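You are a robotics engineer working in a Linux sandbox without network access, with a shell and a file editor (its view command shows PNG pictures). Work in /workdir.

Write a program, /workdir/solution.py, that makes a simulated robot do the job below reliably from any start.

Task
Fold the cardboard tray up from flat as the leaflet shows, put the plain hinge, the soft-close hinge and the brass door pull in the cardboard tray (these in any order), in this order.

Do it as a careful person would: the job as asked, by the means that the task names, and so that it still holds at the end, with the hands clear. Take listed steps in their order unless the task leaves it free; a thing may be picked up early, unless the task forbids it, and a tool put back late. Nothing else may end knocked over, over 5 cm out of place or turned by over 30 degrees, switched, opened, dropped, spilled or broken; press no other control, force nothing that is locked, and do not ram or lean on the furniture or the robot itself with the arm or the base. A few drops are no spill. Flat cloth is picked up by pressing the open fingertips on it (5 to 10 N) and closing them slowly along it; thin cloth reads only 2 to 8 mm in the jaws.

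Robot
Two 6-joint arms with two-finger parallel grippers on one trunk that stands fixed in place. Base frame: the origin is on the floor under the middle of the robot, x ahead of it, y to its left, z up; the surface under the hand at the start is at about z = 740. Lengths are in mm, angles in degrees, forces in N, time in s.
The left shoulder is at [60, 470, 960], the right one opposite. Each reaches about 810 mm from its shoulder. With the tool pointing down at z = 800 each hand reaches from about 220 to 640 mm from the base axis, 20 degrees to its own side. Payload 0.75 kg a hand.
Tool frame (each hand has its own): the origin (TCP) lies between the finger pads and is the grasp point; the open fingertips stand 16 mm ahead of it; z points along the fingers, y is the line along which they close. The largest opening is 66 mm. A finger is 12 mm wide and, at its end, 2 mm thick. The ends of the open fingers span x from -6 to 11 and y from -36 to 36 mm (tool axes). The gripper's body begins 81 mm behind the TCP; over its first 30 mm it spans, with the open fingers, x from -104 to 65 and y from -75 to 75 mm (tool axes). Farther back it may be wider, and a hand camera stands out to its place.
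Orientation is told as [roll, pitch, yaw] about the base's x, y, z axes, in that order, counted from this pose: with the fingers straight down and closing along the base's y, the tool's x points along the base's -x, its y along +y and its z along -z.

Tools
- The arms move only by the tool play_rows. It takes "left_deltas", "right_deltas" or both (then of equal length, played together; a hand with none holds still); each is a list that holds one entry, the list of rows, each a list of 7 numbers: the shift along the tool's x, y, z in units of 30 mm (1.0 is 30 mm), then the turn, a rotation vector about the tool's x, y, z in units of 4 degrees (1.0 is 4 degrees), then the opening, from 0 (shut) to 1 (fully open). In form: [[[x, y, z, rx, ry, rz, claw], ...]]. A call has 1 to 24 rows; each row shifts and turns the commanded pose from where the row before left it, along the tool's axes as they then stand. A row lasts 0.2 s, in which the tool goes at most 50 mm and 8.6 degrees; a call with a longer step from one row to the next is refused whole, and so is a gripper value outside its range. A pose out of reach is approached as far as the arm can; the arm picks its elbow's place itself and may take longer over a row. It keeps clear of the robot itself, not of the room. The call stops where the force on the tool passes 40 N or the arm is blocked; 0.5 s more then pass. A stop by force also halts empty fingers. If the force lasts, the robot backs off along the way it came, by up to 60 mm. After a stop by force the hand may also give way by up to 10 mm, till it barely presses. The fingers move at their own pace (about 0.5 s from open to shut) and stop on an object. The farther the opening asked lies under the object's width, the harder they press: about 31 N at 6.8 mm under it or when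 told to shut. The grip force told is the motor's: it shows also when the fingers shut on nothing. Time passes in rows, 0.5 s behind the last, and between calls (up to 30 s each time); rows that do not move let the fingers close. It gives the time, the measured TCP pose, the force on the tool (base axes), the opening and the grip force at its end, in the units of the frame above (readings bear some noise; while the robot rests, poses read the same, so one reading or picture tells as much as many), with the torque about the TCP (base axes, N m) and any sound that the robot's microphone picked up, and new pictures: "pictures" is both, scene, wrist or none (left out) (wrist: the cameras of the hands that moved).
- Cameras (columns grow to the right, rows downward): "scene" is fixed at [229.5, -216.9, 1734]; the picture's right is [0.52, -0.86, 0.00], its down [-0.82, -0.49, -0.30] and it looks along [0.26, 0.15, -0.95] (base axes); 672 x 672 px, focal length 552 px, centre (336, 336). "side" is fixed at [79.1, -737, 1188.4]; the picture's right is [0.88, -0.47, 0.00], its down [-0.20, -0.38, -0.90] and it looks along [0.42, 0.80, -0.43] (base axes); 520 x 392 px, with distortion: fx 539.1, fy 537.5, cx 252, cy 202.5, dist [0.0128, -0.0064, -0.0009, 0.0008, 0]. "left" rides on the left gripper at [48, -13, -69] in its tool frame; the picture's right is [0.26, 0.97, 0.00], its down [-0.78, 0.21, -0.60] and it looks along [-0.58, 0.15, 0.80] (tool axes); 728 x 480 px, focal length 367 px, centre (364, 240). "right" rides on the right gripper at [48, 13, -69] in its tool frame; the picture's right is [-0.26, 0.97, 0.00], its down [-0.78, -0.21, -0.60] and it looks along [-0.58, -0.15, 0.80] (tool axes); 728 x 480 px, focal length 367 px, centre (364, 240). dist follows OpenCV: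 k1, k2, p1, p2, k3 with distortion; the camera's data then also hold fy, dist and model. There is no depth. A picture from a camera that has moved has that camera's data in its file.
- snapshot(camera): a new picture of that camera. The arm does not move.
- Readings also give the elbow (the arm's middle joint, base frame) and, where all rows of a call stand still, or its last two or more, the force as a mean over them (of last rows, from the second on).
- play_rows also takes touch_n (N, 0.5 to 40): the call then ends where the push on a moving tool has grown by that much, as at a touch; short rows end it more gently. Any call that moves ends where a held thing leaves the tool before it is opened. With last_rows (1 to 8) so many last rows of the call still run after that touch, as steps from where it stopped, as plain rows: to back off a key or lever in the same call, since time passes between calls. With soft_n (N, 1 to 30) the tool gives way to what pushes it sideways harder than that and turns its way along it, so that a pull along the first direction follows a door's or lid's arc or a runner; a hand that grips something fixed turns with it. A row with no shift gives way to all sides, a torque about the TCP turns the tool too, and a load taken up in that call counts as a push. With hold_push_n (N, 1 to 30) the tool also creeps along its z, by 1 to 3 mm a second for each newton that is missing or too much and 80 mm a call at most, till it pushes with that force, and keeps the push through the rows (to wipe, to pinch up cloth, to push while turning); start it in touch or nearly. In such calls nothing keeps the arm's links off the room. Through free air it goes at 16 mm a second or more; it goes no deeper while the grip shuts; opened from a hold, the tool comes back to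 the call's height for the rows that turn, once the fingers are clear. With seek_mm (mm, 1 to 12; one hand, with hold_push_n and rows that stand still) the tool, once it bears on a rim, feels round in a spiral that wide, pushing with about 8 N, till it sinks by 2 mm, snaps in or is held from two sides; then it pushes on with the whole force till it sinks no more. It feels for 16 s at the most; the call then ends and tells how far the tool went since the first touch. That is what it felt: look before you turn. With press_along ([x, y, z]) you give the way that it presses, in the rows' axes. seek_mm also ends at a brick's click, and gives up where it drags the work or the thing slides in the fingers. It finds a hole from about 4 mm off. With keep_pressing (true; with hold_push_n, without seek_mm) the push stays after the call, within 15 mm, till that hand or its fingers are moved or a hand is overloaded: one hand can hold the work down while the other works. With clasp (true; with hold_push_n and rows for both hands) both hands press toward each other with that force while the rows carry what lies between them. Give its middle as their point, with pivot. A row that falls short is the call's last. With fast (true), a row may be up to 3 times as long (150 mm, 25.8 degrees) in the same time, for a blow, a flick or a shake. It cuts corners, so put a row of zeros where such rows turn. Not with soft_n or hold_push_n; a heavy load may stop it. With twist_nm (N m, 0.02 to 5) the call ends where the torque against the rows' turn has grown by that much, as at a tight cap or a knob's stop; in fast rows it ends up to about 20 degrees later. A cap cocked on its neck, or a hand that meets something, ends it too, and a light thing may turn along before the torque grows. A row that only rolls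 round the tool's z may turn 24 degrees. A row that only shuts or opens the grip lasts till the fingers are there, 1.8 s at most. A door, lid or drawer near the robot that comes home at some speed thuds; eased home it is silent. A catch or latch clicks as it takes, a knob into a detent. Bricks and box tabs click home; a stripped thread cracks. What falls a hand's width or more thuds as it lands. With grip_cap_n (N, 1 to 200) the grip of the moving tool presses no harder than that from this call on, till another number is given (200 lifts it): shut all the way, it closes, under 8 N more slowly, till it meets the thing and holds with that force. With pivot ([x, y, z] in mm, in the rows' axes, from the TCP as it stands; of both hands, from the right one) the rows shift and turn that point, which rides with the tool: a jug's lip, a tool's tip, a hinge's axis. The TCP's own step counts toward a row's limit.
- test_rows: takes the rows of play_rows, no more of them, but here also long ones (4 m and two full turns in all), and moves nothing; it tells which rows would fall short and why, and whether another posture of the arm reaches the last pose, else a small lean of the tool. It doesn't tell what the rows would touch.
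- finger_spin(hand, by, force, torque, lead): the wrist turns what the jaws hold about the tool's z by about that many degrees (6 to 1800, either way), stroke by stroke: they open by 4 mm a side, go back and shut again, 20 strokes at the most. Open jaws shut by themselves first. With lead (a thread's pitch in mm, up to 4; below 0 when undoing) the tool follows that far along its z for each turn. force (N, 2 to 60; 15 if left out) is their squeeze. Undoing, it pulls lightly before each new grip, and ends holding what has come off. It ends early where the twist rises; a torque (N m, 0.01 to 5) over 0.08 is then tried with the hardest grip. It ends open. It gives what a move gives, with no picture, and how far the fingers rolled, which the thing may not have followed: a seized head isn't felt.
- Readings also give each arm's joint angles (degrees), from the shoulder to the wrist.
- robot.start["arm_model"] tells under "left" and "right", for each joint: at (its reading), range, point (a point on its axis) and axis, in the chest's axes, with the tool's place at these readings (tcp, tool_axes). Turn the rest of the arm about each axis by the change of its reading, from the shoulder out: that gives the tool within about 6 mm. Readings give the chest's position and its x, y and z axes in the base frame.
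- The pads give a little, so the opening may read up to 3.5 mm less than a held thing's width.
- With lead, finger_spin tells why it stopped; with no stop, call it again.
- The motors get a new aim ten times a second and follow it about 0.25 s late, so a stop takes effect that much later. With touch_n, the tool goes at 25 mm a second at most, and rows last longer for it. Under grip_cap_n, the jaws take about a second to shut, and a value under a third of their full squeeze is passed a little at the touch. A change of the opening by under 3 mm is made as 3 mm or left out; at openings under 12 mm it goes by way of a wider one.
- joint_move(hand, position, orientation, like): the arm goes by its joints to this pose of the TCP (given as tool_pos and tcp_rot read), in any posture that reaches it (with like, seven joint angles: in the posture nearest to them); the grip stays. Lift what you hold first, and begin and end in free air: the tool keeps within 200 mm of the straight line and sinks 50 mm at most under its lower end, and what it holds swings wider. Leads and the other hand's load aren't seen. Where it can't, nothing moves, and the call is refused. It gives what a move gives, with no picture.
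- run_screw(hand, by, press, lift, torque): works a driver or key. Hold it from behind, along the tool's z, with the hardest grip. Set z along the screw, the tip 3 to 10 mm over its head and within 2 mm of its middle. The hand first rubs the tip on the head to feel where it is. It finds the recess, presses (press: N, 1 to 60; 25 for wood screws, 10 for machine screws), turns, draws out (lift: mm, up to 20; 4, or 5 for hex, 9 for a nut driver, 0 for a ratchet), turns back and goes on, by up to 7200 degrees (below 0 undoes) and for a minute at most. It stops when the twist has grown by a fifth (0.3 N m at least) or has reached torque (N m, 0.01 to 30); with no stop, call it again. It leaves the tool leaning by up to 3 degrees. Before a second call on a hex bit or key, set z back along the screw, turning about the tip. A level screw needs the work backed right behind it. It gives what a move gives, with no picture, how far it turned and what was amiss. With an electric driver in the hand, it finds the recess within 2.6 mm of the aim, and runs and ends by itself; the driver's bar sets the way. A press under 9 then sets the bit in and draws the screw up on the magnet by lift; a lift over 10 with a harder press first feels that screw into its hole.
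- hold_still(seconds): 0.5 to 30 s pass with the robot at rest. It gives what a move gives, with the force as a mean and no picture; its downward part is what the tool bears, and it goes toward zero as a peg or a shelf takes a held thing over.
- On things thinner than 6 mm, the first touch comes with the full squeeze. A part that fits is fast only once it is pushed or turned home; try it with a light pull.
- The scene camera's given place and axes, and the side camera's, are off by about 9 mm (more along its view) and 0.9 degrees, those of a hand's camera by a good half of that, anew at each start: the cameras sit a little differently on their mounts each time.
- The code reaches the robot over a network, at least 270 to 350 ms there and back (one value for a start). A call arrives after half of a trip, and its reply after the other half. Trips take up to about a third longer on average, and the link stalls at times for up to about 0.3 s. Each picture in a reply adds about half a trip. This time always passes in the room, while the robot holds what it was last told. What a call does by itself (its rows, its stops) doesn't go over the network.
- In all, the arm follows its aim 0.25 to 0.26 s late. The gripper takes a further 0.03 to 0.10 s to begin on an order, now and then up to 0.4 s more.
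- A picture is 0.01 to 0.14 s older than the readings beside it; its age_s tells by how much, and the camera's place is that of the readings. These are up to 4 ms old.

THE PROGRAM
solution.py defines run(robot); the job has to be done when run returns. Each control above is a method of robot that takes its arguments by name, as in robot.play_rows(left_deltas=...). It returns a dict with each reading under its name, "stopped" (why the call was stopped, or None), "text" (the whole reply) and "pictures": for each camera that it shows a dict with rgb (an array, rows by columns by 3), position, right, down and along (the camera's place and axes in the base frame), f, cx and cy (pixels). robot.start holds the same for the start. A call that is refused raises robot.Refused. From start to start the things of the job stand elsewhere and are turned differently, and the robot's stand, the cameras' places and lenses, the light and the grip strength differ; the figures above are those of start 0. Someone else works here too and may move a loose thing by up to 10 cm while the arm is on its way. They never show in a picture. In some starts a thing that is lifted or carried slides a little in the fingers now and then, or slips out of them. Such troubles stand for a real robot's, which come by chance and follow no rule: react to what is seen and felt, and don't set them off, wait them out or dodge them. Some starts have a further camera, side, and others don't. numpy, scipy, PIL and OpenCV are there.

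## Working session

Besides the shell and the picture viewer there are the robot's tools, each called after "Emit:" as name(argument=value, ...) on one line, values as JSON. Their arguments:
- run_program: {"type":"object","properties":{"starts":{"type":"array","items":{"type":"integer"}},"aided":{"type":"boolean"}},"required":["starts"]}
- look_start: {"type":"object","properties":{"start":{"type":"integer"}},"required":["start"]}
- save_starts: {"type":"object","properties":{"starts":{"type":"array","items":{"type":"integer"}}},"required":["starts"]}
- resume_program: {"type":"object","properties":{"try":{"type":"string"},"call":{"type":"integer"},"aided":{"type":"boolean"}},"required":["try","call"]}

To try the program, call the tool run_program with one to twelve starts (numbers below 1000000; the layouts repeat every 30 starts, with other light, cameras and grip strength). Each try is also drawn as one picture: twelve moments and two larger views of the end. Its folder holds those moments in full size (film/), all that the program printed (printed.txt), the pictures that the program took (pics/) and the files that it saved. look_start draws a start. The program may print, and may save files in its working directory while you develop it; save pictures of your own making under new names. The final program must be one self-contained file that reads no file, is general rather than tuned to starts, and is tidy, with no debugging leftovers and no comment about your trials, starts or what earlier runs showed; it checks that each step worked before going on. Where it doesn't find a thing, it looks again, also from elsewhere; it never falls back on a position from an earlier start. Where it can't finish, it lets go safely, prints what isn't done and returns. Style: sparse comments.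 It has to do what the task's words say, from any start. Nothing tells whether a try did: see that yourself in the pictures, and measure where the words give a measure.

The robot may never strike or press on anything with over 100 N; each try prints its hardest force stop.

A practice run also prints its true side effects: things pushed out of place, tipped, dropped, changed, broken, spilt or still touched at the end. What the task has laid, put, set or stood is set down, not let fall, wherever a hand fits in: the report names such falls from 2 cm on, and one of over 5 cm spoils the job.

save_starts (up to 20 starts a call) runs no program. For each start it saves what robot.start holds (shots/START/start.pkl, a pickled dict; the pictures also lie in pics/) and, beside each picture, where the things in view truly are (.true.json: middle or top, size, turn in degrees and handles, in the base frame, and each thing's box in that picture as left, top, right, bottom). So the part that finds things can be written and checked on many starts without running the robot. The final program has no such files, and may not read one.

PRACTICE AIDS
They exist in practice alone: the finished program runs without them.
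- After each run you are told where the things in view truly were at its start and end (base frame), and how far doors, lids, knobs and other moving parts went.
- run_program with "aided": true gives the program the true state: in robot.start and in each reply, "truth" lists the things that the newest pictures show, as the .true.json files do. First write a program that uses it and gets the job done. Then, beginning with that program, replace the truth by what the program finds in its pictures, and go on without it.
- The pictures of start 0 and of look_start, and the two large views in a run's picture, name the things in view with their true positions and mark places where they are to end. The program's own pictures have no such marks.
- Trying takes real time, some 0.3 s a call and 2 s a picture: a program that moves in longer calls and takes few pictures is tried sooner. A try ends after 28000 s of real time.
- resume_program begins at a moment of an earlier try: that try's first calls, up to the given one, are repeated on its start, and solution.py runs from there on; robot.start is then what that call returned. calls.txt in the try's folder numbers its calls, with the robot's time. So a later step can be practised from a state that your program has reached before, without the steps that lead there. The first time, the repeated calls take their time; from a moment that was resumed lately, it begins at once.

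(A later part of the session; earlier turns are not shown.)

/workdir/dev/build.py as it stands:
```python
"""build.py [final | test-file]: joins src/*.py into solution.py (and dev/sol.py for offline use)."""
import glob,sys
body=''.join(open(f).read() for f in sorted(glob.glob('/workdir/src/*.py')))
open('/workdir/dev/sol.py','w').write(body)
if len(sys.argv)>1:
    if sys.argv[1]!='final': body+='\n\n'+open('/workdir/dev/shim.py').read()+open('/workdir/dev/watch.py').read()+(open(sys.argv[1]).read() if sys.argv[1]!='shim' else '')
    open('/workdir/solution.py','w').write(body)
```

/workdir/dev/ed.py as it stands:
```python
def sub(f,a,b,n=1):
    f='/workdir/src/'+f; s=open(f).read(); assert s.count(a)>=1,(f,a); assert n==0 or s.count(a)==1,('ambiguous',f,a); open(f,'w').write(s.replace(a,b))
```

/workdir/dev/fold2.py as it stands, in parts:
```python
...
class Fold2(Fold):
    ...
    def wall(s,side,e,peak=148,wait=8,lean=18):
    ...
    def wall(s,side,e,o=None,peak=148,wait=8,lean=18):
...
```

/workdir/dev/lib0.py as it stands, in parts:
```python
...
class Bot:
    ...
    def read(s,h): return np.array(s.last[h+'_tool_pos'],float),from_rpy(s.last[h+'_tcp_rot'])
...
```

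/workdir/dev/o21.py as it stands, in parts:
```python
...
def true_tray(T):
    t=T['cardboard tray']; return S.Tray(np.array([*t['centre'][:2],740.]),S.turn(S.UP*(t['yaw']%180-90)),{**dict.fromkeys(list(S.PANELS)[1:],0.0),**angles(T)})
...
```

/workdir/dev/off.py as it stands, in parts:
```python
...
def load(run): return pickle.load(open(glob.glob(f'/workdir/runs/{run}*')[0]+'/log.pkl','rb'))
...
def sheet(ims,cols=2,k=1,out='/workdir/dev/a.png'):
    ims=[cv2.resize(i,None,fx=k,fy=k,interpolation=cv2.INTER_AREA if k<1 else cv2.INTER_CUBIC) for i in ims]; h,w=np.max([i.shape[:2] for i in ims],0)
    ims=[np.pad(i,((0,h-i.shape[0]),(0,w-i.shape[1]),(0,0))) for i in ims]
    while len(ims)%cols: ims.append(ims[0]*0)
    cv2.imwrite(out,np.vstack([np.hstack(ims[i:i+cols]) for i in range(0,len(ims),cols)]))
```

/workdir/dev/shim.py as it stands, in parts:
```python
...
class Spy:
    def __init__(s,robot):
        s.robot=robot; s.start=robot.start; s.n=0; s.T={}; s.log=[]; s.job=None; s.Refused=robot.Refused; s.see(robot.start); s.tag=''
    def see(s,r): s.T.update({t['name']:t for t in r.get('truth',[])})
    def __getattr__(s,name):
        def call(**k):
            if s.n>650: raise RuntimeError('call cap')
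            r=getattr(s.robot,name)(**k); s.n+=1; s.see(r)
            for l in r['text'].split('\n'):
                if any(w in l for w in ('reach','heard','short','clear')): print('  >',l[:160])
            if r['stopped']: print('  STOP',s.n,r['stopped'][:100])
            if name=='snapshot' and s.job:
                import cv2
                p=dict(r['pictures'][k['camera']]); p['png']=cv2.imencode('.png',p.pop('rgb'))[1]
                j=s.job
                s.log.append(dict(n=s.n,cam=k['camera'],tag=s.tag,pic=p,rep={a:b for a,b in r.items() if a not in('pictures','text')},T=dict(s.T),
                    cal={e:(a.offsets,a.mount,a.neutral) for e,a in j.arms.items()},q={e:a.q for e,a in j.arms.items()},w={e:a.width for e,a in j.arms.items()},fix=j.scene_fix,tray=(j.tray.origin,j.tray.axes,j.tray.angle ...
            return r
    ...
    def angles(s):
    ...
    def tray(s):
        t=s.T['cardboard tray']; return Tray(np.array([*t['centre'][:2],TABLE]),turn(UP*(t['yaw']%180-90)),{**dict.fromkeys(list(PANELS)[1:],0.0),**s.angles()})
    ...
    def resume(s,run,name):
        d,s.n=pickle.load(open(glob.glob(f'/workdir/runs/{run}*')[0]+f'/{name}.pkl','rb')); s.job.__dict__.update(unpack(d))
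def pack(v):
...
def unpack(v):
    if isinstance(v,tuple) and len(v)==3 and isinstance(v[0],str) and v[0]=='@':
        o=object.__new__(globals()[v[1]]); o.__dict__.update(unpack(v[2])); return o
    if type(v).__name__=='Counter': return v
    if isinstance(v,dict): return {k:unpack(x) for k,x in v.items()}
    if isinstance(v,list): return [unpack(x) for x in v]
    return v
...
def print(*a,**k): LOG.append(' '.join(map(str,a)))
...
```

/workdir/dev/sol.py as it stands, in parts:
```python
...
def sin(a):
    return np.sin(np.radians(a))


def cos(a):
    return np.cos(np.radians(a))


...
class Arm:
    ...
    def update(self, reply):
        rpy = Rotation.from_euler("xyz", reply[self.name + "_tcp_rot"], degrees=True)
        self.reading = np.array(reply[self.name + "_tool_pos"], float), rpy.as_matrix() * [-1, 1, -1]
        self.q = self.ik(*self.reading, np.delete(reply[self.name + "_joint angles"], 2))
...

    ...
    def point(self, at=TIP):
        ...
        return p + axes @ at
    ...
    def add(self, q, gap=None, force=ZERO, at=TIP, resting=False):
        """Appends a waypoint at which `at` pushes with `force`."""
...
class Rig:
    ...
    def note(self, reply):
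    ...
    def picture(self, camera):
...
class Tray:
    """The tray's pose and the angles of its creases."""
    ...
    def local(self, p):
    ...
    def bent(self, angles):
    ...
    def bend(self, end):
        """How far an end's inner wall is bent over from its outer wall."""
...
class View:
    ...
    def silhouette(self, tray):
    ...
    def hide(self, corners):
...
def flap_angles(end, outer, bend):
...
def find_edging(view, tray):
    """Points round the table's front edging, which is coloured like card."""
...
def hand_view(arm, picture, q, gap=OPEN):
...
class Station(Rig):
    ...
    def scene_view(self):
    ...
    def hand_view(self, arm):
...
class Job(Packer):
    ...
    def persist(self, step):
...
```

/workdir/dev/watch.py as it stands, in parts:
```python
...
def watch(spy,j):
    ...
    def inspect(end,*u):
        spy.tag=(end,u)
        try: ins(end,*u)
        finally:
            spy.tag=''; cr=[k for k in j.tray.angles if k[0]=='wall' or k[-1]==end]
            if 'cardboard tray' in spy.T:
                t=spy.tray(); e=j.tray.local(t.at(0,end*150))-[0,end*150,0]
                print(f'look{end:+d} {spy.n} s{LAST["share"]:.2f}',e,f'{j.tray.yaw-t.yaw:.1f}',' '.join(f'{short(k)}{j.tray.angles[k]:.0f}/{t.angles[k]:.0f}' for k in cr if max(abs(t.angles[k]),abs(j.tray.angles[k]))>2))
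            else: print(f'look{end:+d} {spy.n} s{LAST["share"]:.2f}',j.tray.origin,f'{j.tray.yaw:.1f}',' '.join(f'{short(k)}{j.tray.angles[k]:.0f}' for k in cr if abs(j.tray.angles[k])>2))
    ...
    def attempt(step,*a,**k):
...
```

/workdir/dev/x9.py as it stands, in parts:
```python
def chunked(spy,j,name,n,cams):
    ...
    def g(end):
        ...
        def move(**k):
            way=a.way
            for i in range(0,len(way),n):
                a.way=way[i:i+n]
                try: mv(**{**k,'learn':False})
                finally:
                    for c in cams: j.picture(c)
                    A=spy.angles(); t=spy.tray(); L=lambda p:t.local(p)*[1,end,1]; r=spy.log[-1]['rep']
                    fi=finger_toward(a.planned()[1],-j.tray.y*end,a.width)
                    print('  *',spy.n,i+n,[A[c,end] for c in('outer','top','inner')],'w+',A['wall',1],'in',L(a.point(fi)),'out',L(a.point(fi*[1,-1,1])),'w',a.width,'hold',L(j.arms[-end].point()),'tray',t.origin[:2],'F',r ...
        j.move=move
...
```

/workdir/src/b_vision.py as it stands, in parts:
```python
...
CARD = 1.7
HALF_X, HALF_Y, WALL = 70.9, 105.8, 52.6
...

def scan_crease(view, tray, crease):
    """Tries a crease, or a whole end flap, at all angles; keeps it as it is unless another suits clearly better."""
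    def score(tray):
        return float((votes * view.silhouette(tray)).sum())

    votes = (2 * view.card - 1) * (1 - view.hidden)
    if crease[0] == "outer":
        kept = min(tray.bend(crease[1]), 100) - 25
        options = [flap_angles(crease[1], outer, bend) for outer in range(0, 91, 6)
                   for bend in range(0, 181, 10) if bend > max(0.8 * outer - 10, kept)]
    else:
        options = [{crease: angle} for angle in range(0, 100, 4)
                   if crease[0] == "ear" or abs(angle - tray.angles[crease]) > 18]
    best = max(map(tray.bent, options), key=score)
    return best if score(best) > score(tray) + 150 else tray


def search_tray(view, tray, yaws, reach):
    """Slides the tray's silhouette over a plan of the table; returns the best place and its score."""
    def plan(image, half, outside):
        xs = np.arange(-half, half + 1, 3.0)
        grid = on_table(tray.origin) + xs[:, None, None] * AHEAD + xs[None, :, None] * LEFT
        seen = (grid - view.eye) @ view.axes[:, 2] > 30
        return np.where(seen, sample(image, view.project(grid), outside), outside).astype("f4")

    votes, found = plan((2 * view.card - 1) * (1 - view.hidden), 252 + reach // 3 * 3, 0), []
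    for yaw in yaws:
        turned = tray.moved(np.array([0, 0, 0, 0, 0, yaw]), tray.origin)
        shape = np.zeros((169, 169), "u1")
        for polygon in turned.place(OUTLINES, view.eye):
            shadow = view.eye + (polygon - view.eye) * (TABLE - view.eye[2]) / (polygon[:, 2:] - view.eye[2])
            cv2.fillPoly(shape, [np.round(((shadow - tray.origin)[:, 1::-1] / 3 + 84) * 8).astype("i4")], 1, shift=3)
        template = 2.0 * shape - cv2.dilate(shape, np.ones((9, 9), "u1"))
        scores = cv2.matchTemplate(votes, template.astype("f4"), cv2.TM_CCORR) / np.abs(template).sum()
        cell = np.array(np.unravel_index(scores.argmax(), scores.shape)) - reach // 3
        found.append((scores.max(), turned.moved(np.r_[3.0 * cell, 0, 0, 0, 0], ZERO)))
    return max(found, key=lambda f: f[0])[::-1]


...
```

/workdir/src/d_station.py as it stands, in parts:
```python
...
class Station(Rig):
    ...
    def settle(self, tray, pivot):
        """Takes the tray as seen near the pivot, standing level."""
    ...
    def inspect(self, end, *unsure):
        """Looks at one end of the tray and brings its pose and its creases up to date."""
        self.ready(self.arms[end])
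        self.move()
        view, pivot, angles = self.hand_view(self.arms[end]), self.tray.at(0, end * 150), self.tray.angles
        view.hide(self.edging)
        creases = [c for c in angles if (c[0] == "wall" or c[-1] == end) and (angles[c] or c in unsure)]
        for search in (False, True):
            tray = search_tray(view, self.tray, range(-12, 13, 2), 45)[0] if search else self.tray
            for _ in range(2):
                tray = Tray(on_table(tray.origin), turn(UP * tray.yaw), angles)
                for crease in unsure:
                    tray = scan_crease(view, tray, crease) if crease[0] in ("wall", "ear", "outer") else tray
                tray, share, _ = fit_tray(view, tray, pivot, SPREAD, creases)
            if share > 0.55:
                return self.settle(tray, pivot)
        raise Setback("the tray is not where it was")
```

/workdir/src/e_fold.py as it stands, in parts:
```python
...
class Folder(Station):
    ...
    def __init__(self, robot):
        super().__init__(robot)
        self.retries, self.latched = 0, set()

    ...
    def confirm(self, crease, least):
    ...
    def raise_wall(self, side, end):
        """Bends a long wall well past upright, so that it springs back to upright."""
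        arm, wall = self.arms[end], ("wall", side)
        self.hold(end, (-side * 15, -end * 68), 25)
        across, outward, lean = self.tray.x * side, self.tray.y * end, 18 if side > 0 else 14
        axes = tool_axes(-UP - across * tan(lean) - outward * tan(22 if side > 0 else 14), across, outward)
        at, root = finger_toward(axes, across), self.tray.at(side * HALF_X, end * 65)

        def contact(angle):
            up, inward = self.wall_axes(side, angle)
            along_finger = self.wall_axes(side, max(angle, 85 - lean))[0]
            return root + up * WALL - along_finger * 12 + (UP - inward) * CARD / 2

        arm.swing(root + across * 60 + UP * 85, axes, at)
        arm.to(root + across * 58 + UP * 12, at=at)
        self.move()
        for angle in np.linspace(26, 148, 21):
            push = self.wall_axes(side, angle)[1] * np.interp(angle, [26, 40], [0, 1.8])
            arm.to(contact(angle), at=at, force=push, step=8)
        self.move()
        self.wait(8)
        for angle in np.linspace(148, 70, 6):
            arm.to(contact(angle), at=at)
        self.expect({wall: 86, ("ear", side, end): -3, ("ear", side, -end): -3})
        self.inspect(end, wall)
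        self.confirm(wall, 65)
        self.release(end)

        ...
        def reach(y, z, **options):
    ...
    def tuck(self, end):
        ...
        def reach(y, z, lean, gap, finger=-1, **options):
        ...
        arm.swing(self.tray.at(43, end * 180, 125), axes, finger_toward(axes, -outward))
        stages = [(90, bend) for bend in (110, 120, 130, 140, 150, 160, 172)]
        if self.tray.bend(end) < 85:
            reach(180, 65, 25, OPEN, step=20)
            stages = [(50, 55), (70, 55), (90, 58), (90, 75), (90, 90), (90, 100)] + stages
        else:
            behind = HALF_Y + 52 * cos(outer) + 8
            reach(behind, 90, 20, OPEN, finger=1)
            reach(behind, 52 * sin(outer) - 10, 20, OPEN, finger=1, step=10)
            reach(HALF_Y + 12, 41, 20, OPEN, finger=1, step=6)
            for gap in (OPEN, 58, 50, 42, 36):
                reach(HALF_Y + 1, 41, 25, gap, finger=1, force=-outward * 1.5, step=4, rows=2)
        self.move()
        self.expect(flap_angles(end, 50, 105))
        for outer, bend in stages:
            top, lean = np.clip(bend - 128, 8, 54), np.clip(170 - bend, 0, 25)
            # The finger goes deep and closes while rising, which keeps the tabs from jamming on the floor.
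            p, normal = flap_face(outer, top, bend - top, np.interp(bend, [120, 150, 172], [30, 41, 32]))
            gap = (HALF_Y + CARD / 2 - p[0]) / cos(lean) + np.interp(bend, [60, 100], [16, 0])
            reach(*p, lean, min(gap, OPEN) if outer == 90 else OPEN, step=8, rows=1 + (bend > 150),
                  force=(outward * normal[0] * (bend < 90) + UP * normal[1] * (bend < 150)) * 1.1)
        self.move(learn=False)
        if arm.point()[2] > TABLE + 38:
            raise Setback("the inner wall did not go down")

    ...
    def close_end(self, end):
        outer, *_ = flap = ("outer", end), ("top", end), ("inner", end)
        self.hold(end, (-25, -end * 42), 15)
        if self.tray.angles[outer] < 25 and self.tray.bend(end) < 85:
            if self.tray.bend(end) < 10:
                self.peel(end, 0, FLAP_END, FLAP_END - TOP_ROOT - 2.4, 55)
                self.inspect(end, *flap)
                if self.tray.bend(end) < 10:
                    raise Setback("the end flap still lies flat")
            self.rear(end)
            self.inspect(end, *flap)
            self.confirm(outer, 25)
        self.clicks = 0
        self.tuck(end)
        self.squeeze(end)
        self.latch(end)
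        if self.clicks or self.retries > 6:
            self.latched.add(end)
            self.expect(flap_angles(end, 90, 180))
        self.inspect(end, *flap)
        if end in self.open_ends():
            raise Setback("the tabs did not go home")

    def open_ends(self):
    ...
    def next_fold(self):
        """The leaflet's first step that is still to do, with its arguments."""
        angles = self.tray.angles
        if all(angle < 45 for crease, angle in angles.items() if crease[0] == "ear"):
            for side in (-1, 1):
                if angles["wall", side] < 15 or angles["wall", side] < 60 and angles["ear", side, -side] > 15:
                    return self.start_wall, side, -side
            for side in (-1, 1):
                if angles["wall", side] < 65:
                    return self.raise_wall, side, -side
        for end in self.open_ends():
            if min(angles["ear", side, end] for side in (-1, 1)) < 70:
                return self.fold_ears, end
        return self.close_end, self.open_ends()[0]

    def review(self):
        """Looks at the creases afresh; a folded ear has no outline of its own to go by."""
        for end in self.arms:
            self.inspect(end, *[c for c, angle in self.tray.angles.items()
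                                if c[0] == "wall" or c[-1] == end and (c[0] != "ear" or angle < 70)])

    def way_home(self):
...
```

```bash
cd /workdir/dev; python3 - <<'E'
s=open('shim.py').read()
s=s.replace("s.n+=1; s.see(r)","s.n+=1; s.see(r); s.F.update({k[0]:np.array(v) for k,v in r.items() if k.endswith('ft_force')})").replace("s.tag=''\n    def see","s.tag=''; s.F={}\n    def see")
s=s.replace("if r['stopped']: print('  STOP',s.n,r['stopped'][:100])","if r['stopped']: print('  STOP',s.n,r['stopped'][:100],s.F)")
open('shim.py','w').write(s)
s=open('x9.py').read().replace("r['left_ft_force'],r['right_ft_force']","spy.F['l'],spy.F['r']")
open('x9.py','w').write(s)
E
python3 build.py x9.py
```

```text
(no output)
```

Emit:
resume_program(try="072_start136", call=206, aided=true)

```text
start 136: the program ran to its end; ended at 691 s after 55 calls; force stops 0; side effects: fittings is still touched; fittings right side is still touched; fittings right inner is still touched; picture: runs/074_start136/film.png
truly, at the start (base frame, mm): cardboard tray middle [499.0, 50.0, 741.0], turned 70.0 degrees; plain hinge middle [457.0, -346.0, 750.0], turned -137.0 degrees; cardboard tray inside top [495.0, 52.0, 742.0], turned 70.0 degrees; soft-close hinge middle [634.0, -267.0, 754.0], turned -138.0 degrees; brass door pull middle [406.0, 280.0, 754.0], turned -169.0 degrees; cardboard tray back wall middle [408.0, 84.0, 741.0], turned to 0.0 degrees (shut 90.0, open 0.0); cardboard tray left inner wall middle [433.0, -126.0, 741.0], turned to 0.0 degrees (shut 90.0, open 0.0); cardboard tray left back ear middle [362.0, -43.0, 741.0], turned to 0.0 degrees (shut 90.0, open 0.0); cardboard tray left wall top middle [442.0, -100.0, 741.0], turned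 to 0.0 degrees (shut 90.0, open 0.0); cardboard tray right back ear middle [456.0, 211.0, 741.0], turned to 0.0 degrees (shut 90.0, open 0.0); cardboard tray left outer wall middle [452.0, -73.0, 741.0], turned to 0.0 degrees (shut 90.0, open 0.0); cardboard tray left front ear middle [541.0, -110.0, 741.0], turned to 0.0 degrees (shut 90.0, open 0.0); cardboard tray right outer wall middle [545.0, 174.0, 741.0], turned to 0.0 degrees (shut 90.0, open 0.0); cardboard tray right wall top middle [555.0, 201.0, 741.0], turned to 0.0 degrees (shut 90.0, open 0.0); cardboard tray right inner wall middle [565.0, 227.0, 741.0], turned to 0.0 degrees (shut 90.0, open 0.0); cardboard tray front wall middle [590.0, 16.0, 741.0], turned to 0.0 degrees (shut 90.0, open 0.0)
truly, at the end (base frame, mm): cardboard tray middle [398.0, 4.0, 741.0], turned 77.0 degrees; plain hinge middle [454.0, -391.0, 750.0], turned -136.0 degrees; cardboard tray inside top [394.0, 5.0, 742.0], turned 77.0 degrees; soft-close hinge middle [634.0, -267.0, 754.0], turned -138.0 degrees; brass door pull middle [417.0, 349.0, 754.0], turned -170.0 degrees; cardboard tray right front ear middle [462.0, 96.0, 769.0], turned to 89.9 degrees (shut 90.0, open 0.0); cardboard tray right wall top middle [421.0, 106.0, 795.0], turned to 44.3 degrees (shut 90.0, open 0.0); cardboard tray right inner wall middle [420.0, 100.0, 771.0], turned to 126.8 degrees (shut 90.0, open 0.0); cardboard tray right outer wall middle [422.0, 108.0, 767.0], turned to 90.4 degrees (shut 90.0, open 0.0); cardboard tray left back ear middle [337.0, -86.0, 767.0], turned to 93.0 degrees (shut 90.0, open 0.0); cardboard tray back wall middle [328.0, 20.0, 767.0], turned to 88.2 degrees (shut 90.0, open 0.0); cardboard tray left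 front ear middle [417.0, -105.0, 769.0], turned to 92.1 degrees (shut 90.0, open 0.0); cardboard tray left outer wall middle [369.0, -124.0, 741.0], turned to 0.0 degrees (shut 90.0, open 0.0); cardboard tray right back ear middle [382.0, 114.0, 767.0], turned to 90.2 degrees (shut 90.0, open 0.0); cardboard tray front wall middle [470.0, -12.0, 767.0], turned to 83.4 degrees (shut 90.0, open 0.0); cardboard tray left wall top middle [363.0, -152.0, 741.0], turned to 0.6 degrees (shut 90.0, open 0.0)
truly, parts that move: cardboard tray back wall turns from 90 (shut) to 0 (open) degrees: 0 at the start, 0 to 88.4 on the way, 88.2 at the end; cardboard tray left inner wall turns from 90 (shut) to 0 (open) degrees: 0 at the start, 0 to 0.4 on the way, 0.3 at the end; cardboard tray left back ear turns from 90 (shut) to 0 (open) degrees: 0 at the start, 0 to 93.1 on the way, 93 at the end; cardboard tray left wall top turns from 90 (shut) to 0 (open) degrees: 0 at the start, 0 to 0.7 on the way, 0.6 at the end; cardboard tray right back ear turns from 90 (shut) to 0 (open) degrees: 0 at the start, 0 to 97.3 on the way, 90.2 at the end; cardboard tray left outer wall turns from 90 (shut) to 0 (open) degrees: 0 at the start, 0 to 0.1 on the way, 0 at the end; cardboard tray left front ear turns from 90 (shut) to 0 (open) degrees: 0 at the start, 0 to 92.2 on the way, 92.1 at the end; cardboard tray right outer wall turns from 90 (shut) to 0 (open) degrees: 0 at the start, 0 to 90.6 on the way, 90.4 at the end
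[]
Traceback (most recent call last):
  File "solution.py", line 1726, in run
    try: test(spy)
         ~~~~^^^^^
  File "solution.py", line 1827, in test
    j.attempt(j.close_end,1)
    ~~~~~~~~~^^^^^^^^^^^^^^^
  File "solution.py", line 1788, in attempt
    r=at(step,*a,**k)
  File "solution.py", line 1622, in attempt
    step(*arguments)
    ~~~~^^^^^^^^^^^^
  File "solution.py", line 1242, in close_end
    self.squeeze(end)
    ~~~~~~~~~~~~^^^^^
TypeError: 'NoneType' object is not callable
```

```bash
cd /workdir; cat runs/074*/log.txt | cut -c1-260 | head -40
```

```text
[]
look+1 208 s0.78 [-3.8  0.6  0.8] -0.2 w-86/88 w+76/77 e-+93/93 e++92/93
look+1 211 s0.81 [-4.   0.6  1.1] -0.2 w-85/88 w+76/77 e-+93/93 e++91/93
look+1 219 s0.92 [-4.  -1.7 -0.2] -0.3 w-86/88 w+77/77 e-+93/93 e++91/93 i+20/17
look+1 226 s0.92 [-3.3 -3.6 -0.2] -0.4 w-86/88 w+74/77 e-+93/93 e++91/89 o+52/50 t+4/5 i+62/61
  * 229 4 [49.8, 5.0, 61.1] w+ 77.1 in [ -9.1 187.2 115.9] out [ 44.4 224.4 105.7] w 66.0 hold [-21.8 -45.5   3.6] tray [398.   2.] F [-7.2  4.5  1.9] [-1.1  0.5 13.8]
  * 232 8 [49.8, 5.0, 61.1] w+ 77.1 in [ 25.2 180.4 121.1] out [ 45.9 238.7  98.1] w 66.0 hold [-21.7 -45.5   3.6] tray [398.   2.] F [-6.   2.9  1.4] [-0.3  0.7 15.3]
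  * 235 12 [49.8, 5.0, 61.0] w+ 77.1 in [ 46.  183.5  95.5] out [ 46.4 243.2  67.5] w 66.0 hold [-21.7 -45.5   3.6] tray [398.   2.] F [0.2 0.  3.5] [-1.1  0.2 14.6]
  * 238 16 [49.8, 5.0, 61.0] w+ 77.1 in [ 46.5 183.5  64.6] out [ 46.9 243.3  36.5] w 66.0 hold [-21.7 -45.5   3.6] tray [398.   2.] F [ 1.7 -0.8  2.7] [-0.9 -0.1 14.3]
  * 241 4 [49.8, 5.0, 61.0] w+ 77.1 in [ 44.5 146.7  71.4] out [ 45.  206.3  43.1] w 66.0 hold [-21.7 -45.5   3.6] tray [398.   2.] F [-6.9  3.2  1.5] [-0.1  0.2 15.6]
  * 244 8 [58.6, 5.0, 63.5] w+ 77.1 in [ 44.3 117.9  77.3] out [ 45.  177.5  49. ] w 66.0 hold [-21.7 -45.5   3.6] tray [398.   2.] F [-8.9  5.   2.2] [-0.7 -1.  14.8]
  * 247 12 [67.8, 6.1, 69.4] w+ 77.1 in [ 44.5 101.5  75. ] out [ 45.  142.   55.9] w 44.8 hold [-21.7 -45.5   3.6] tray [398.   2.] F [-9.4  5.7  2.4] [-0.7  0.8 14.1]
  * 250 16 [80.4, 6.8, 75.9] w+ 77.1 in [44.7 78.8 69.3] out [ 45.2 119.3  50.3] w 44.8 hold [-21.7 -45.5   3.6] tray [398.   2.] F [-9.4  5.9  1.8] [-0.8 -0.5 15.2]
  * 253 20 [90.5, 8.3, 91.2] w+ 79.2 in [47.4 75.5 54.5] out [ 47.8 106.9  39.6] w 34.8 hold [-21.6 -45.6   3.6] tray [398.   2.] F [-2.8  3.   8.7] [-0.2  1.2 13.6]
  STOP 254 stopped in row 3 (left hand): the held thing left the tool; the commanded pose is now the measured o {'l': array([-0.1,  0.9,  1.3]), 'r': array([1.3, 0.1, 3.3])}
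  STOP 255 stopped in row 2 (left hand): the held thing left the tool; the commanded pose is now the measured o {'l': array([-0.2,  0.3,  0.9]), 'r': array([0.5, 1. , 4.1])}
  * 258 24 [89.9, 22.4, 123.3] w+ 82.3 in [46.2 84.8 30.3] out [ 45.8 107.6  21.8] w 24.4 hold [-21.1 -46.2   3.5] tray [399.   3.] F [-5.9  2.8  3.2] [-1.9 -1.5 19.6]
  * 261 28 [90.4, 44.3, 126.8] w+ 83.4 in [46.  98.1 27.3] out [ 46.  107.7  27.3] w 9.6 hold [-21.  -45.6   3.7] tray [398.   4.] F [-10.2   7.8  -0.3] [-1.6 -0.4 17.2]
Traceback (most recent call last):
  File "solution.py", line 1726, in run
    try: test(spy)
         ~~~~^^^^^
  File "solution.py", line 1827, in test
    j.attempt(j.close_end,1)
    ~~~~~~~~~^^^^^^^^^^^^^^^
  File "solution.py", line 1788, in attempt
    r=at(step,*a,**k)
  File "solution.py", line 1622, in attempt
    step(*arguments)
    ~~~~^^^^^^^^^^^^
  File "solution.py", line 1242, in close_end
    self.squeeze(end)
    ~~~~~~~~~~~~^^^^^
TypeError: 'NoneType' object is not callable
```

```bash
cd /workdir/dev; cat > x10.py <<'E'
def test(spy):
    j=spy.job=Job(spy); spy.resume('072_start136','m206')
    print(spy.start['text'][:1500])
    j.note(spy.start)
    import cv2
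    for c in ('scene','side','left','right'):
        try: cv2.imwrite(f'v_{c}.png',j.picture(c)['rgb'][...,::-1])
        except Exception as e: print(e)
    t=spy.tray(); print(t.origin,t.yaw,spy.angles())
    for a in j.arms.values(): print(a.name,t.local(a.point()),a.width,a.q)
E
python3 build.py x10.py
```

```text
(no output)
```

Emit:
resume_program(try="072_start136", call=228, aided=true)

```text
start 136: the program ran to its end; ended at 668 s after 4 calls; force stops 1, the hardest at 40 N; side effects: fittings is still touched; fittings right side is still touched; fittings right inner is still touched; picture: runs/075_start136/film.png
truly, at the start (base frame, mm): cardboard tray middle [499.0, 50.0, 741.0], turned 70.0 degrees; plain hinge middle [457.0, -346.0, 750.0], turned -137.0 degrees; cardboard tray inside top [495.0, 52.0, 742.0], turned 70.0 degrees; soft-close hinge middle [634.0, -267.0, 754.0], turned -138.0 degrees; brass door pull middle [406.0, 280.0, 754.0], turned -169.0 degrees; cardboard tray back wall middle [408.0, 84.0, 741.0], turned to 0.0 degrees (shut 90.0, open 0.0); cardboard tray left inner wall middle [433.0, -126.0, 741.0], turned to 0.0 degrees (shut 90.0, open 0.0); cardboard tray left back ear middle [362.0, -43.0, 741.0], turned to 0.0 degrees (shut 90.0, open 0.0); cardboard tray left wall top middle [442.0, -100.0, 741.0], turned to 0.0 degrees (shut 90.0, open 0.0); cardboard tray right back ear middle [456.0, 211.0, 741.0], turned to 0.0 degrees (shut 90.0, open 0.0); cardboard tray left outer wall middle [452.0, -73.0, 741.0], turned to 0.0 degrees (shut 90.0, open 0.0); cardboard tray left front ear middle [541.0, -110.0, 741.0], turned to 0.0 degrees (shut 90.0, open 0.0); cardboard tray right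 outer wall middle [545.0, 174.0, 741.0], turned to 0.0 degrees (shut 90.0, open 0.0); cardboard tray right wall top middle [555.0, 201.0, 741.0], turned to 0.0 degrees (shut 90.0, open 0.0); cardboard tray right inner wall middle [565.0, 227.0, 741.0], turned to 0.0 degrees (shut 90.0, open 0.0); cardboard tray front wall middle [590.0, 16.0, 741.0], turned to 0.0 degrees (shut 90.0, open 0.0)
truly, at the end (base frame, mm): cardboard tray middle [401.0, 0.0, 741.0], turned 75.0 degrees; plain hinge middle [454.0, -391.0, 750.0], turned -136.0 degrees; cardboard tray inside top [397.0, 1.0, 742.0], turned 75.0 degrees; soft-close hinge middle [634.0, -267.0, 754.0], turned -138.0 degrees; brass door pull middle [417.0, 349.0, 754.0], turned -170.0 degrees; cardboard tray right front ear middle [470.0, 81.0, 770.0], turned to 101.8 degrees (shut 90.0, open 0.0); cardboard tray right wall top middle [429.0, 100.0, 795.0], turned to 5.4 degrees (shut 90.0, open 0.0); cardboard tray right inner wall middle [422.0, 75.0, 792.0], turned to 94.9 degrees (shut 90.0, open 0.0); cardboard tray left back ear middle [336.0, -88.0, 767.0], turned to 92.9 degrees (shut 90.0, open 0.0); cardboard tray right outer wall middle [429.0, 101.0, 767.0], turned to 91.7 degrees (shut 90.0, open 0.0); cardboard tray back wall middle [332.0, 19.0, 767.0], turned to 87.6 degrees (shut 90.0, open 0.0); cardboard tray left front ear middle [417.0, -111.0, 770.0], turned to 91.9 degrees (shut 90.0, open 0.0); cardboard tray left outer wall middle [367.0, -128.0, 741.0], turned to 0.4 degrees (shut 90.0, open 0.0); cardboard tray right back ear middle [371.0, 89.0, 766.0], turned to 142.5 degrees (shut 90.0, open 0.0); cardboard tray front wall middle [474.0, -20.0, 767.0], turned to 80.5 degrees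 (shut 90.0, open 0.0); cardboard tray left wall top middle [359.0, -155.0, 741.0], turned to 0.5 degrees (shut 90.0, open 0.0)
truly, parts that move: cardboard tray back wall turns from 90 (shut) to 0 (open) degrees: 0 at the start, 0 to 88.4 on the way, 87.6 at the end; cardboard tray left inner wall turns from 90 (shut) to 0 (open) degrees: 0 at the start, 0 to 0.4 on the way, 0.3 at the end; cardboard tray left back ear turns from 90 (shut) to 0 (open) degrees: 0 at the start, 0 to 93.1 on the way, 92.9 at the end; cardboard tray left wall top turns from 90 (shut) to 0 (open) degrees: 0 at the start, 0 to 0.7 on the way, 0.5 at the end; cardboard tray right back ear turns from 90 (shut) to 0 (open) degrees: 0 at the start, 0 to 142.5 on the way, 142.5 at the end; cardboard tray left outer wall turns from 90 (shut) to 0 (open) degrees: 0 at the start, 0 to 0.4 on the way, 0.4 at the end; cardboard tray left front ear turns from 90 (shut) to 0 (open) degrees: 0 at the start, 0 to 92.2 on the way, 91.9 at the end; cardboard tray right outer wall turns from 90 (shut) to 0 (open) degrees: 0 at the start, 0 to 91.8 on the way, 91.7 at the end
t: 665.4
left_tool_pos: [473.8, 85.0, 804.4]
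left_tcp_rot: [-23.9, -1.7, -14.2]
left_ft_force: [3.9, -2.9, 1.7]
left_ft_torque: [0.01, 0.11, -0.01]
left_finger_gap: 27.2
left_finger_force: 5.9
left_joint angles: [35.5, 46.5, 0.0, 70.4, 26.5, 55.4, 7.1]
left_elbow: [271.1, 319.9, 1123.0]
right_tool_pos: [369.3, -46.8, 758.2]
right_tcp_rot: [13.8, 1.2, -13.5]
right_ft_force: [0.8, 0.4, 0.0]
right_ft_torque: [-0.19, 0.15, 0.1]
right_finger_gap: 0.0
right_finger_force: 22.7
right_joint angles: [51.2, 42.9, 0.0, 85.6, 10.9, 40.0, 57.1]
right_elbow: [215.0, -277.0, 1138.9]
left joints allow a turn about the tool's z of: [180.0, -160.0]
chest position: [-0.2, 0.1, 959.9]
chest axes: [[1.0, 0.0, 0.0001], [0.0, 1.0, 0.0], [-0.0001, 0.0, 1.0]]
stops so far: 1, the hardest at 40 N
stopped in row 24 (left hand): the force on the tool passed its limit at 40 N (the readings are from after the stop); t
[401.   0. 740.] -14.999999999999998 {('ear', 1, 1): 101.8, ('top', 1): 5.3, ('inner', 1): 94.9, ('ear', -1, -
left [46.  92.9 48.5] 27.2 [35.5 46.4 70.6 26.5 55.4  7.1]
right [-22.  -43.7   3.8] 0.0 [51.2 42.8 85.8 10.8 39.9 57.2]
```

```bash
cd /workdir; cat runs/075*/log.txt | cut -c1-400 | head -40; cd dev; python3 -c "
from off import *
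sheet([cv2.imread(f) for f in sorted(glob.glob('../runs/075*/v_*.png'))],2,0.9)"
```

```text
t: 665.4
left_tool_pos: [473.8, 85.0, 804.4]
left_tcp_rot: [-23.9, -1.7, -14.2]
left_ft_force: [3.9, -2.9, 1.7]
left_ft_torque: [0.01, 0.11, -0.01]
left_finger_gap: 27.2
left_finger_force: 5.9
left_joint angles: [35.5, 46.5, 0.0, 70.4, 26.5, 55.4, 7.1]
left_elbow: [271.1, 319.9, 1123.0]
right_tool_pos: [369.3, -46.8, 758.2]
right_tcp_rot: [13.8, 1.2, -13.5]
right_ft_force: [0.8, 0.4, 0.0]
right_ft_torque: [-0.19, 0.15, 0.1]
right_finger_gap: 0.0
right_finger_force: 22.7
right_joint angles: [51.2, 42.9, 0.0, 85.6, 10.9, 40.0, 57.1]
right_elbow: [215.0, -277.0, 1138.9]
left joints allow a turn about the tool's z of: [180.0, -160.0]
chest position: [-0.2, 0.1, 959.9]
chest axes: [[1.0, 0.0, 0.0001], [0.0, 1.0, 0.0], [-0.0001, 0.0, 1.0]]
stops so far: 1, the hardest at 40 N
stopped in row 24 (left hand): the force on the tool passed its limit at 40 N (the readings are from after the stop); the commanded pose is now the measured one
[401.   0. 740.] -14.999999999999998 {('ear', 1, 1): 101.8, ('top', 1): 5.3, ('inner', 1): 94.9, ('ear', -1, -1): 92.9, ('outer', 1): 91.7, ('wall', -1): 87.6, ('ear', 1, -1): 91.9, ('outer', -1): 0.4, ('ear', -1, 1): 142.5, ('wall', 1): 80.5, ('top', -1): 0.5}
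left [46.  92.9 48.5] 27.2 [35.5 46.4 70.6 26.5 55.4  7.1]
right [-22.  -43.7   3.8] 0.0 [51.2 42.8 85.8 10.8 39.9 57.2]
```

View /workdir/dev/a.png

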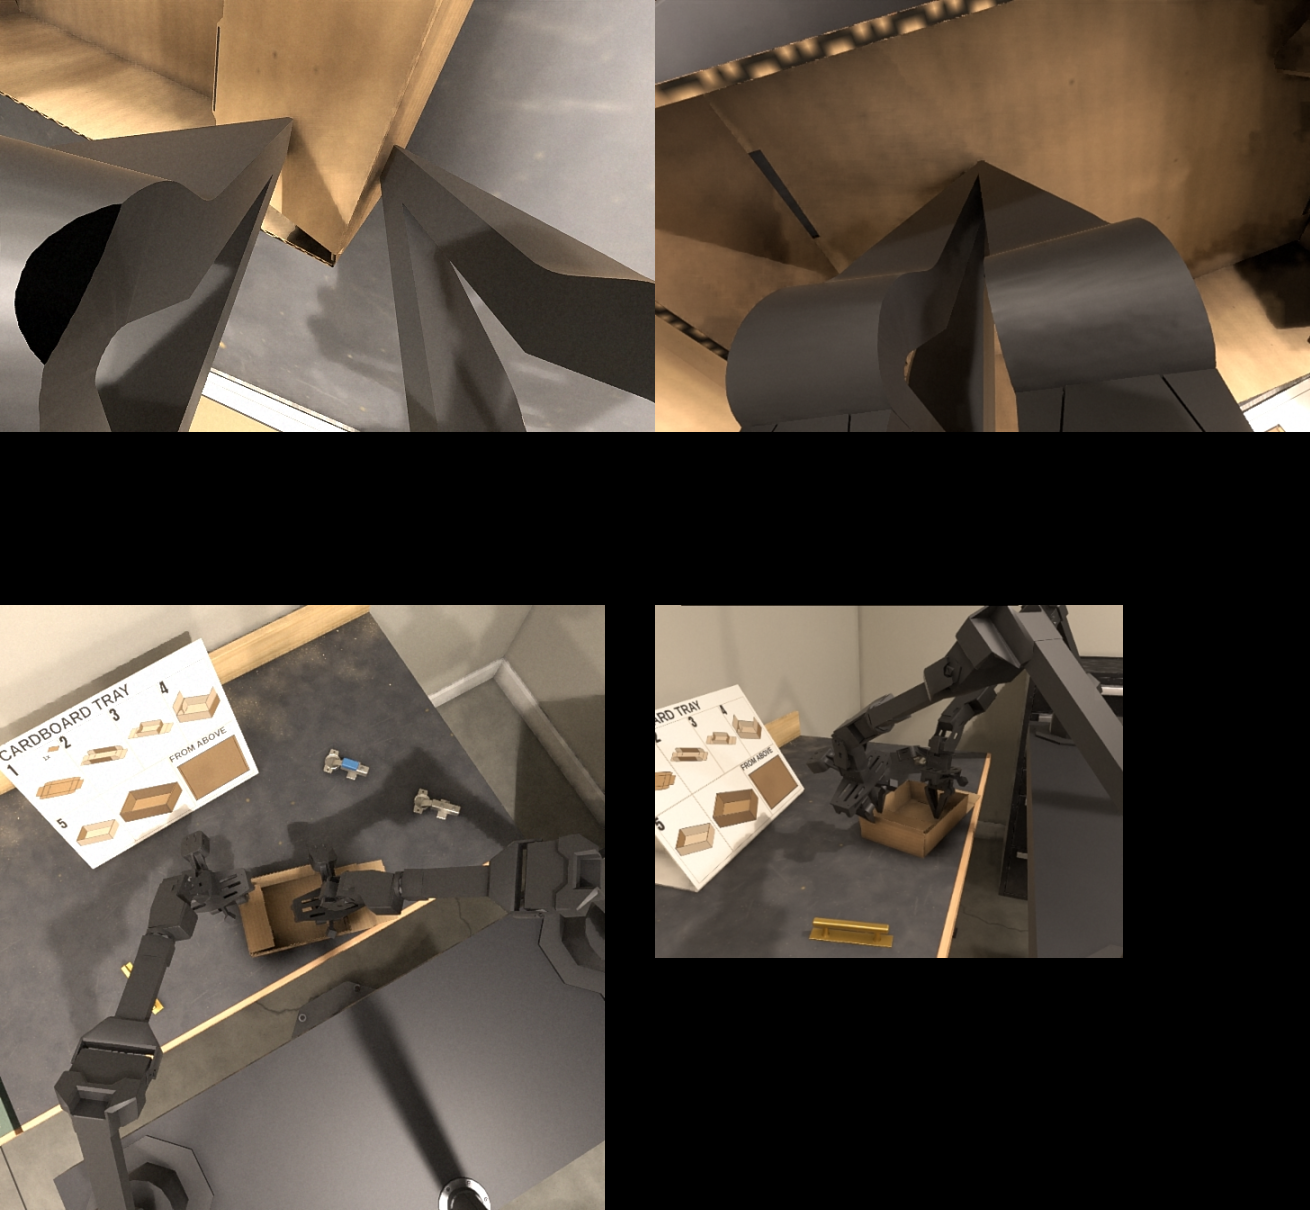

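```bash
cd /workdir; grep -B4 -h "raise_wall" runs/072_start136/log.txt | cut -c1-120; for r in runs/072_start12*; do grep -B1 -h "raise_wall" $r/log.txt | grep look | cut -c1-120; done; grep -h "^look" runs/072*/log.txt | grep -o "w-[0-9]*/8[0-9]" | cut -d/ -f1 | sort | uniq -c | tr '\n' ' '
cd dev; cat > o31.py <<'E'
"""Joint scan of a flap from both review pictures."""
import sys; from off import *; from o21 import true_tray
for r in sys.argv[1:]:
    L=load(r); k=0
    for i,l in enumerate(L[:-2]):
        if not(isinstance(l['tag'],tuple) and l['tag'][0]==1 and len(l['tag'][1])>4): continue
        s=[s for s in L if s['cam']=='scene' and s['n']<l['n']][-1]; edging=S.find_edging(job(s).scene_view(),S.Tray(*s['tray']))
        sights=[]
        for m,nxt,end in ((l,L[i+1],1),(L[i+1],L[i+2],-1)):
            j=job(m); v=j.hand_view(j.arms[end]); v.hide(edging); sights.append((v,S.Tray(*nxt['tray']),(2*v.card-1)*(1-v.hidden)))
        t=true_tray(L[i+1]['T']); A=sights[1][1].angles
        for end in (1,-1):
            if t.angles['outer',end]<5: continue
            opts=[(o,b) for o in range(0,91,6) for b in range(0,181,10) if b>0.8*o-10]
            sc=np.array([[float((vo*v.silhouette(tr.bent({**A,**S.flap_angles(end,*o)}))).sum()) for v,tr,vo in sights] for o in opts])
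            near=sc[:,0 if end>0 else 1]; tot=sc.sum(1); hi=np.array([b>85 for o,b in opts])
            print(r[-3:],l['n'],end,f"true {t.angles['outer',end]:.0f},{t.bend(end):.0f} belief {A['outer',end]:.0f},{A['top',end]+A['inner',end]:.0f} near",opts[near.argmax()],'joint',opts[tot.argmax()],'hi-lo',round(near[hi].max()-near[~hi].max()),round(tot[hi].max()-tot[~hi].max()))
        k+=1
        if k>7: break
E
python3 o31.py 072_start136 068_start146 068_start120 072_start122
```

```text
== m129 start_wall(1, -1) True
look+1 131 s0.95 [-2.1  0.   0.9] 0.4 w-20/21 w+27/26 e-+7/7
look+1 134 s0.97 [-2.4 -0.1  1. ] 0.5 w-20/21 w+25/26 e-+6/7
look+1 139 s0.84 [-3.8 -0.9  0.5] 0.1 w-80/88 w+26/26 e-+-7/-6
== m141 raise_wall(-1, 1) True
look-1 143 s0.96 [-3.6 -0.4  0. ] -0.0 w-87/88 w+25/26 e---3/-12 e+-10/11
look-1 146 s0.97 [-3.8 -0.5  0.3] -0.0 w-86/88 w+26/26 e---3/-12 e+-10/11
look-1 151 s0.91 [-5.6 -0.8 -0.6] 0.7 w-87/88 w+75/77 e---3/-12 e+-9/10
== m153 raise_wall(1, -1) True
look+1 141 s0.84 [ 3.4 -0.1  0.8] -0.5 w-86/88 w+20/20 e-+-7/-6
look-1 153 s0.93 [ 5.3 -1.2  0. ] 0.2 w-86/88 w+82/84 e---12/-12 e+--2/-1
look+1 141 s0.96 [7.  0.  0.7] 0.1 w-85/87 w+20/20 e-+-3/-2
look-1 153 s0.94 [ 6.5 -1.1  0.4] 0.9 w-86/87 w+81/83 e---8/-7
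look+1 129 s0.86 [-6.1  2.6  1. ] -0.4 w-86/89 w+20/20 e-+-6/-5
look-1 141 s0.90 [-4.4  3.1 -0.2] 0.1 w-87/89 w+82/84 e---13/-12
look+1 144 s0.91 [3.3 0.9 0.9] -0.3 w-84/86 w+20/20 e-+-3/-2
look-1 156 s0.89 [ 4.6 -0.3  0.3] 0.2 w-84/86 w+83/84 e+--3/-2
look+1 128 s0.97 [1.4 3.  0.7] -0.4 w-85/88 w+20/20 e-+-3/-3
look-1 140 s0.92 [2.9 2.  0.3] -0.1 w-86/88 w+84/85 e---11/-10 e+--3/-2
      1 w-80      12 w-84      15 w-85      52 w-86      42 w-87      23 w-88      14 w-89      19 w-90       1 w-91 136 234 1 true 51,66 belief 52,104 near (54, 70) joint (54, 60) hi-lo -249 -3198
136 299 1 true 51,28 belief 49,71 near (48, 40) joint (48, 30) hi-lo -297 -5466
136 323 1 true 51,51 belief 52,105 near (54, 50) joint (54, 50) hi-lo -576 -5557
136 382 1 true 37,36 belief 34,159 near (36, 40) joint (36, 40) hi-lo -1309 -5211
136 434 1 true 33,34 belief 29,179 near (36, 20) joint (36, 20) hi-lo -6 -3827
136 491 1 true 32,34 belief 28,180 near (36, 20) joint (36, 20) hi-lo -777 -4260
136 542 1 true 29,34 belief 25,180 near (24, 180) joint (30, 30) hi-lo 36 -4622
136 592 1 true 25,34 belief 7,165 near (6, 160) joint (18, 50) hi-lo 149 -1718
146 238 1 true 50,94 belief 50,94 near (48, 90) joint (48, 100) hi-lo 374 1304
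146 283 1 true 51,99 belief 51,98 near (54, 90) joint (48, 100) hi-lo 371 923
146 328 1 true 51,104 belief 51,104 near (48, 110) joint (54, 110) hi-lo 438 660
146 381 1 true 52,104 belief 51,102 near (54, 100) joint (54, 110) hi-lo 431 657
146 476 1 true 51,110 belief 51,118 near (54, 130) joint (48, 130) hi-lo 668 711
146 476 -1 true 51,98 belief 52,96 near (54, 100) joint (48, 100) hi-lo 350 663
146 573 1 true 51,112 belief 51,116 near (54, 120) joint (54, 150) hi-lo 600 617
146 573 -1 true 52,97 belief 51,99 near (54, 100) joint (48, 100) hi-lo 822 671
146 1231 1 true 52,114 belief 61,119 near (66, 110) joint (66, 150) hi-lo 264 477
146 1231 -1 true 52,105 belief 52,103 near (54, 100) joint (54, 100) hi-lo 736 1227
146 1602 1 true 90,179 belief 49,122 near (48, 130) joint (48, 160) hi-lo 593 1837
146 1602 -1 true 50,106 belief 53,129 near (54, 130) joint (78, 160) hi-lo 457 385
120 272 1 true 51,94 belief 51,95 near (48, 100) joint (48, 100) hi-lo 394 1070
120 317 1 true 52,100 belief 53,31 near (54, 110) joint (54, 100) hi-lo 773 1368
120 343 1 true 52,100 belief 51,101 near (54, 100) joint (54, 100) hi-lo 404 1130
120 396 1 true 52,106 belief 51,104 near (54, 100) joint (48, 110) hi-lo 607 788
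120 549 1 true 50,108 belief 49,108 near (48, 110) joint (48, 110) hi-lo 722 2335
120 549 -1 true 90,179 belief 90,180 near (90, 90) joint (90, 140) hi-lo 2 589
120 568 1 true 52,110 belief 90,171 near (54, 120) joint (54, 180) hi-lo 514 530
120 568 -1 true 90,179 belief 90,180 near (90, 90) joint (90, 140) hi-lo 49 607
120 639 1 true 51,109 belief 51,108 near (48, 110) joint (48, 110) hi-lo 842 1090
120 639 -1 true 90,179 belief 89,180 near (90, 80) joint (90, 170) hi-lo 0 661
120 658 1 true 52,110 belief 92,171 near (54, 120) joint (54, 180) hi-lo 497 554
120 658 -1 true 90,179 belief 90,180 near (90, 90) joint (90, 150) hi-lo 122 754
122 340 1 true 90,179 belief 89,180 near (90, 90) joint (90, 170) hi-lo 20 690
122 340 -1 true 90,179 belief 89,180 near (90, 100) joint (90, 140) hi-lo 51 636
```

```bash
cd /workdir/dev; python3 - <<'E'
from ed import sub
f='b_vision.py'
s=open('/workdir/src/'+f).read()
a=s.index('def scan_crease'); b=s.index('def search_tray')
s=s[:a]+'''def scan_crease(tray, crease, sights):
    """Tries a crease, or a whole end flap, at all angles; keeps it as it is unless another suits clearly better.

    Each sight is a view with the tray as it stands in that view.
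    """
    def score(option):
        return sum(float((vote * view.silhouette(seen.bent(option.angles))).sum())
                   for vote, (view, seen) in zip(votes, sights))

    votes = [(2 * view.card - 1) * (1 - view.hidden) for view, _ in sights]
    if crease[0] == "outer":
        options = [flap_angles(crease[1], outer, bend) for outer in range(0, 91, 6)
                   for bend in range(0, 181, 10) if bend > 0.8 * outer - 10]
    else:
        options = [{crease: angle} for angle in range(0, 100, 4)
                   if crease[0] == "ear" or abs(angle - tray.angles[crease]) > 18]
    best = max(map(tray.bent, options), key=score)
    return best if score(best) > score(tray) + 150 else tray


'''+s[b:]
open('/workdir/src/'+f,'w').write(s)
f='d_station.py'
sub(f,'''                    tray = scan_crease(view, tray, crease) if crease[0] in ("wall", "ear", "outer") else tray
''','''                    if crease[0] in ("wall", "ear", "outer"):
                        tray = scan_crease(tray, crease, [(view, tray)])
''')
sub(f,'''                return self.settle(tray, pivot)
''','''                self.settle(tray, pivot)
                return view, self.tray
''')
f='e_fold.py'
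sub(f,'''        for end in self.arms:
            self.inspect(end, *[c for c, angle in self.tray.angles.items()
                                if c[0] == "wall" or c[-1] == end and (c[0] != "ear" or angle < 70)])
''','''        unsure = [crease for crease, angle in self.tray.angles.items() if crease[0] != "ear" or angle < 70]
        sights = [self.inspect(end, *[c for c in unsure if c[0] == "wall" or c[-1] == end]) for end in self.arms]
        for end in self.open_ends():
            if self.tray.angles["outer", end] > 12:
                self.tray = scan_crease(self.tray, ("outer", end), sights)
''')
sub(f,'self.retries, self.latched = 0, set()','self.retries, self.raised, self.latched = 0, set(), set()')
sub(f,'''        self.confirm(wall, 65)
''','''        self.confirm(wall, max(80 - 3 * self.retries, 65))
        self.raised.add(side)
''')
sub(f,'if angles["wall", side] < 65:','if side not in self.raised or angles["wall", side] < 60:')
sub(f,'np.linspace(26, 148, 21)','np.linspace(26, 150 + 2 * side, 21)')
sub(f,'np.linspace(148, 70, 6)','np.linspace(148, 70, 6)')
sub(f,'''            gap = (HALF_Y + CARD / 2 - p[0]) / cos(lean) + np.interp(bend, [60, 100], [16, 0])
''','''            # An outer wall pushed past upright would swing the ears in under the inner wall.
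            gap = (HALF_Y + CARD / 2 - p[0]) / cos(lean) + np.interp(bend, [60, 100, 130, 150], [16, 5, 3, 0])
''')
sub(f,'reach(behind, 52 * sin(outer) - 10, 20,','reach(behind, max(52 * sin(outer) - 10, 4), 20,')
sub(f,'''        if self.tray.angles[outer] < 25 and self.tray.bend(end) < 85:
            if self.tray.bend(end) < 10:
''','''        bend = self.tray.bend(end)
        if bend < 85 and self.tray.angles[outer] < max(25, 75 - bend):
            if bend < 10:
''')
s=open('watch.py').read().replace("try: ins(end,*u)","try: return ins(end,*u)"); open('watch.py','w').write(s)
s=open('shim.py').read().replace("s.job.__dict__.update(unpack(d))","s.job.__dict__.update(unpack(d)); s.job.raised|={k for k in (1,-1) if s.job.tray.angles['wall',k]>70}"); open('shim.py','w').write(s)
E
cat > x11.py <<'E'
def test(spy):
    j=spy.job=Job(spy); spy.resume('072_start136','m229'); watch(spy,j)
    j.persist(j.look_over); j.persist(j.make_room)
    for k in range(4):
        if j.open_ends() and not j.attempt(*j.next_fold()): j.persist(j.look_over); j.persist(j.make_room)
E
python3 build.py x11.py
```

```text
(no output)
```

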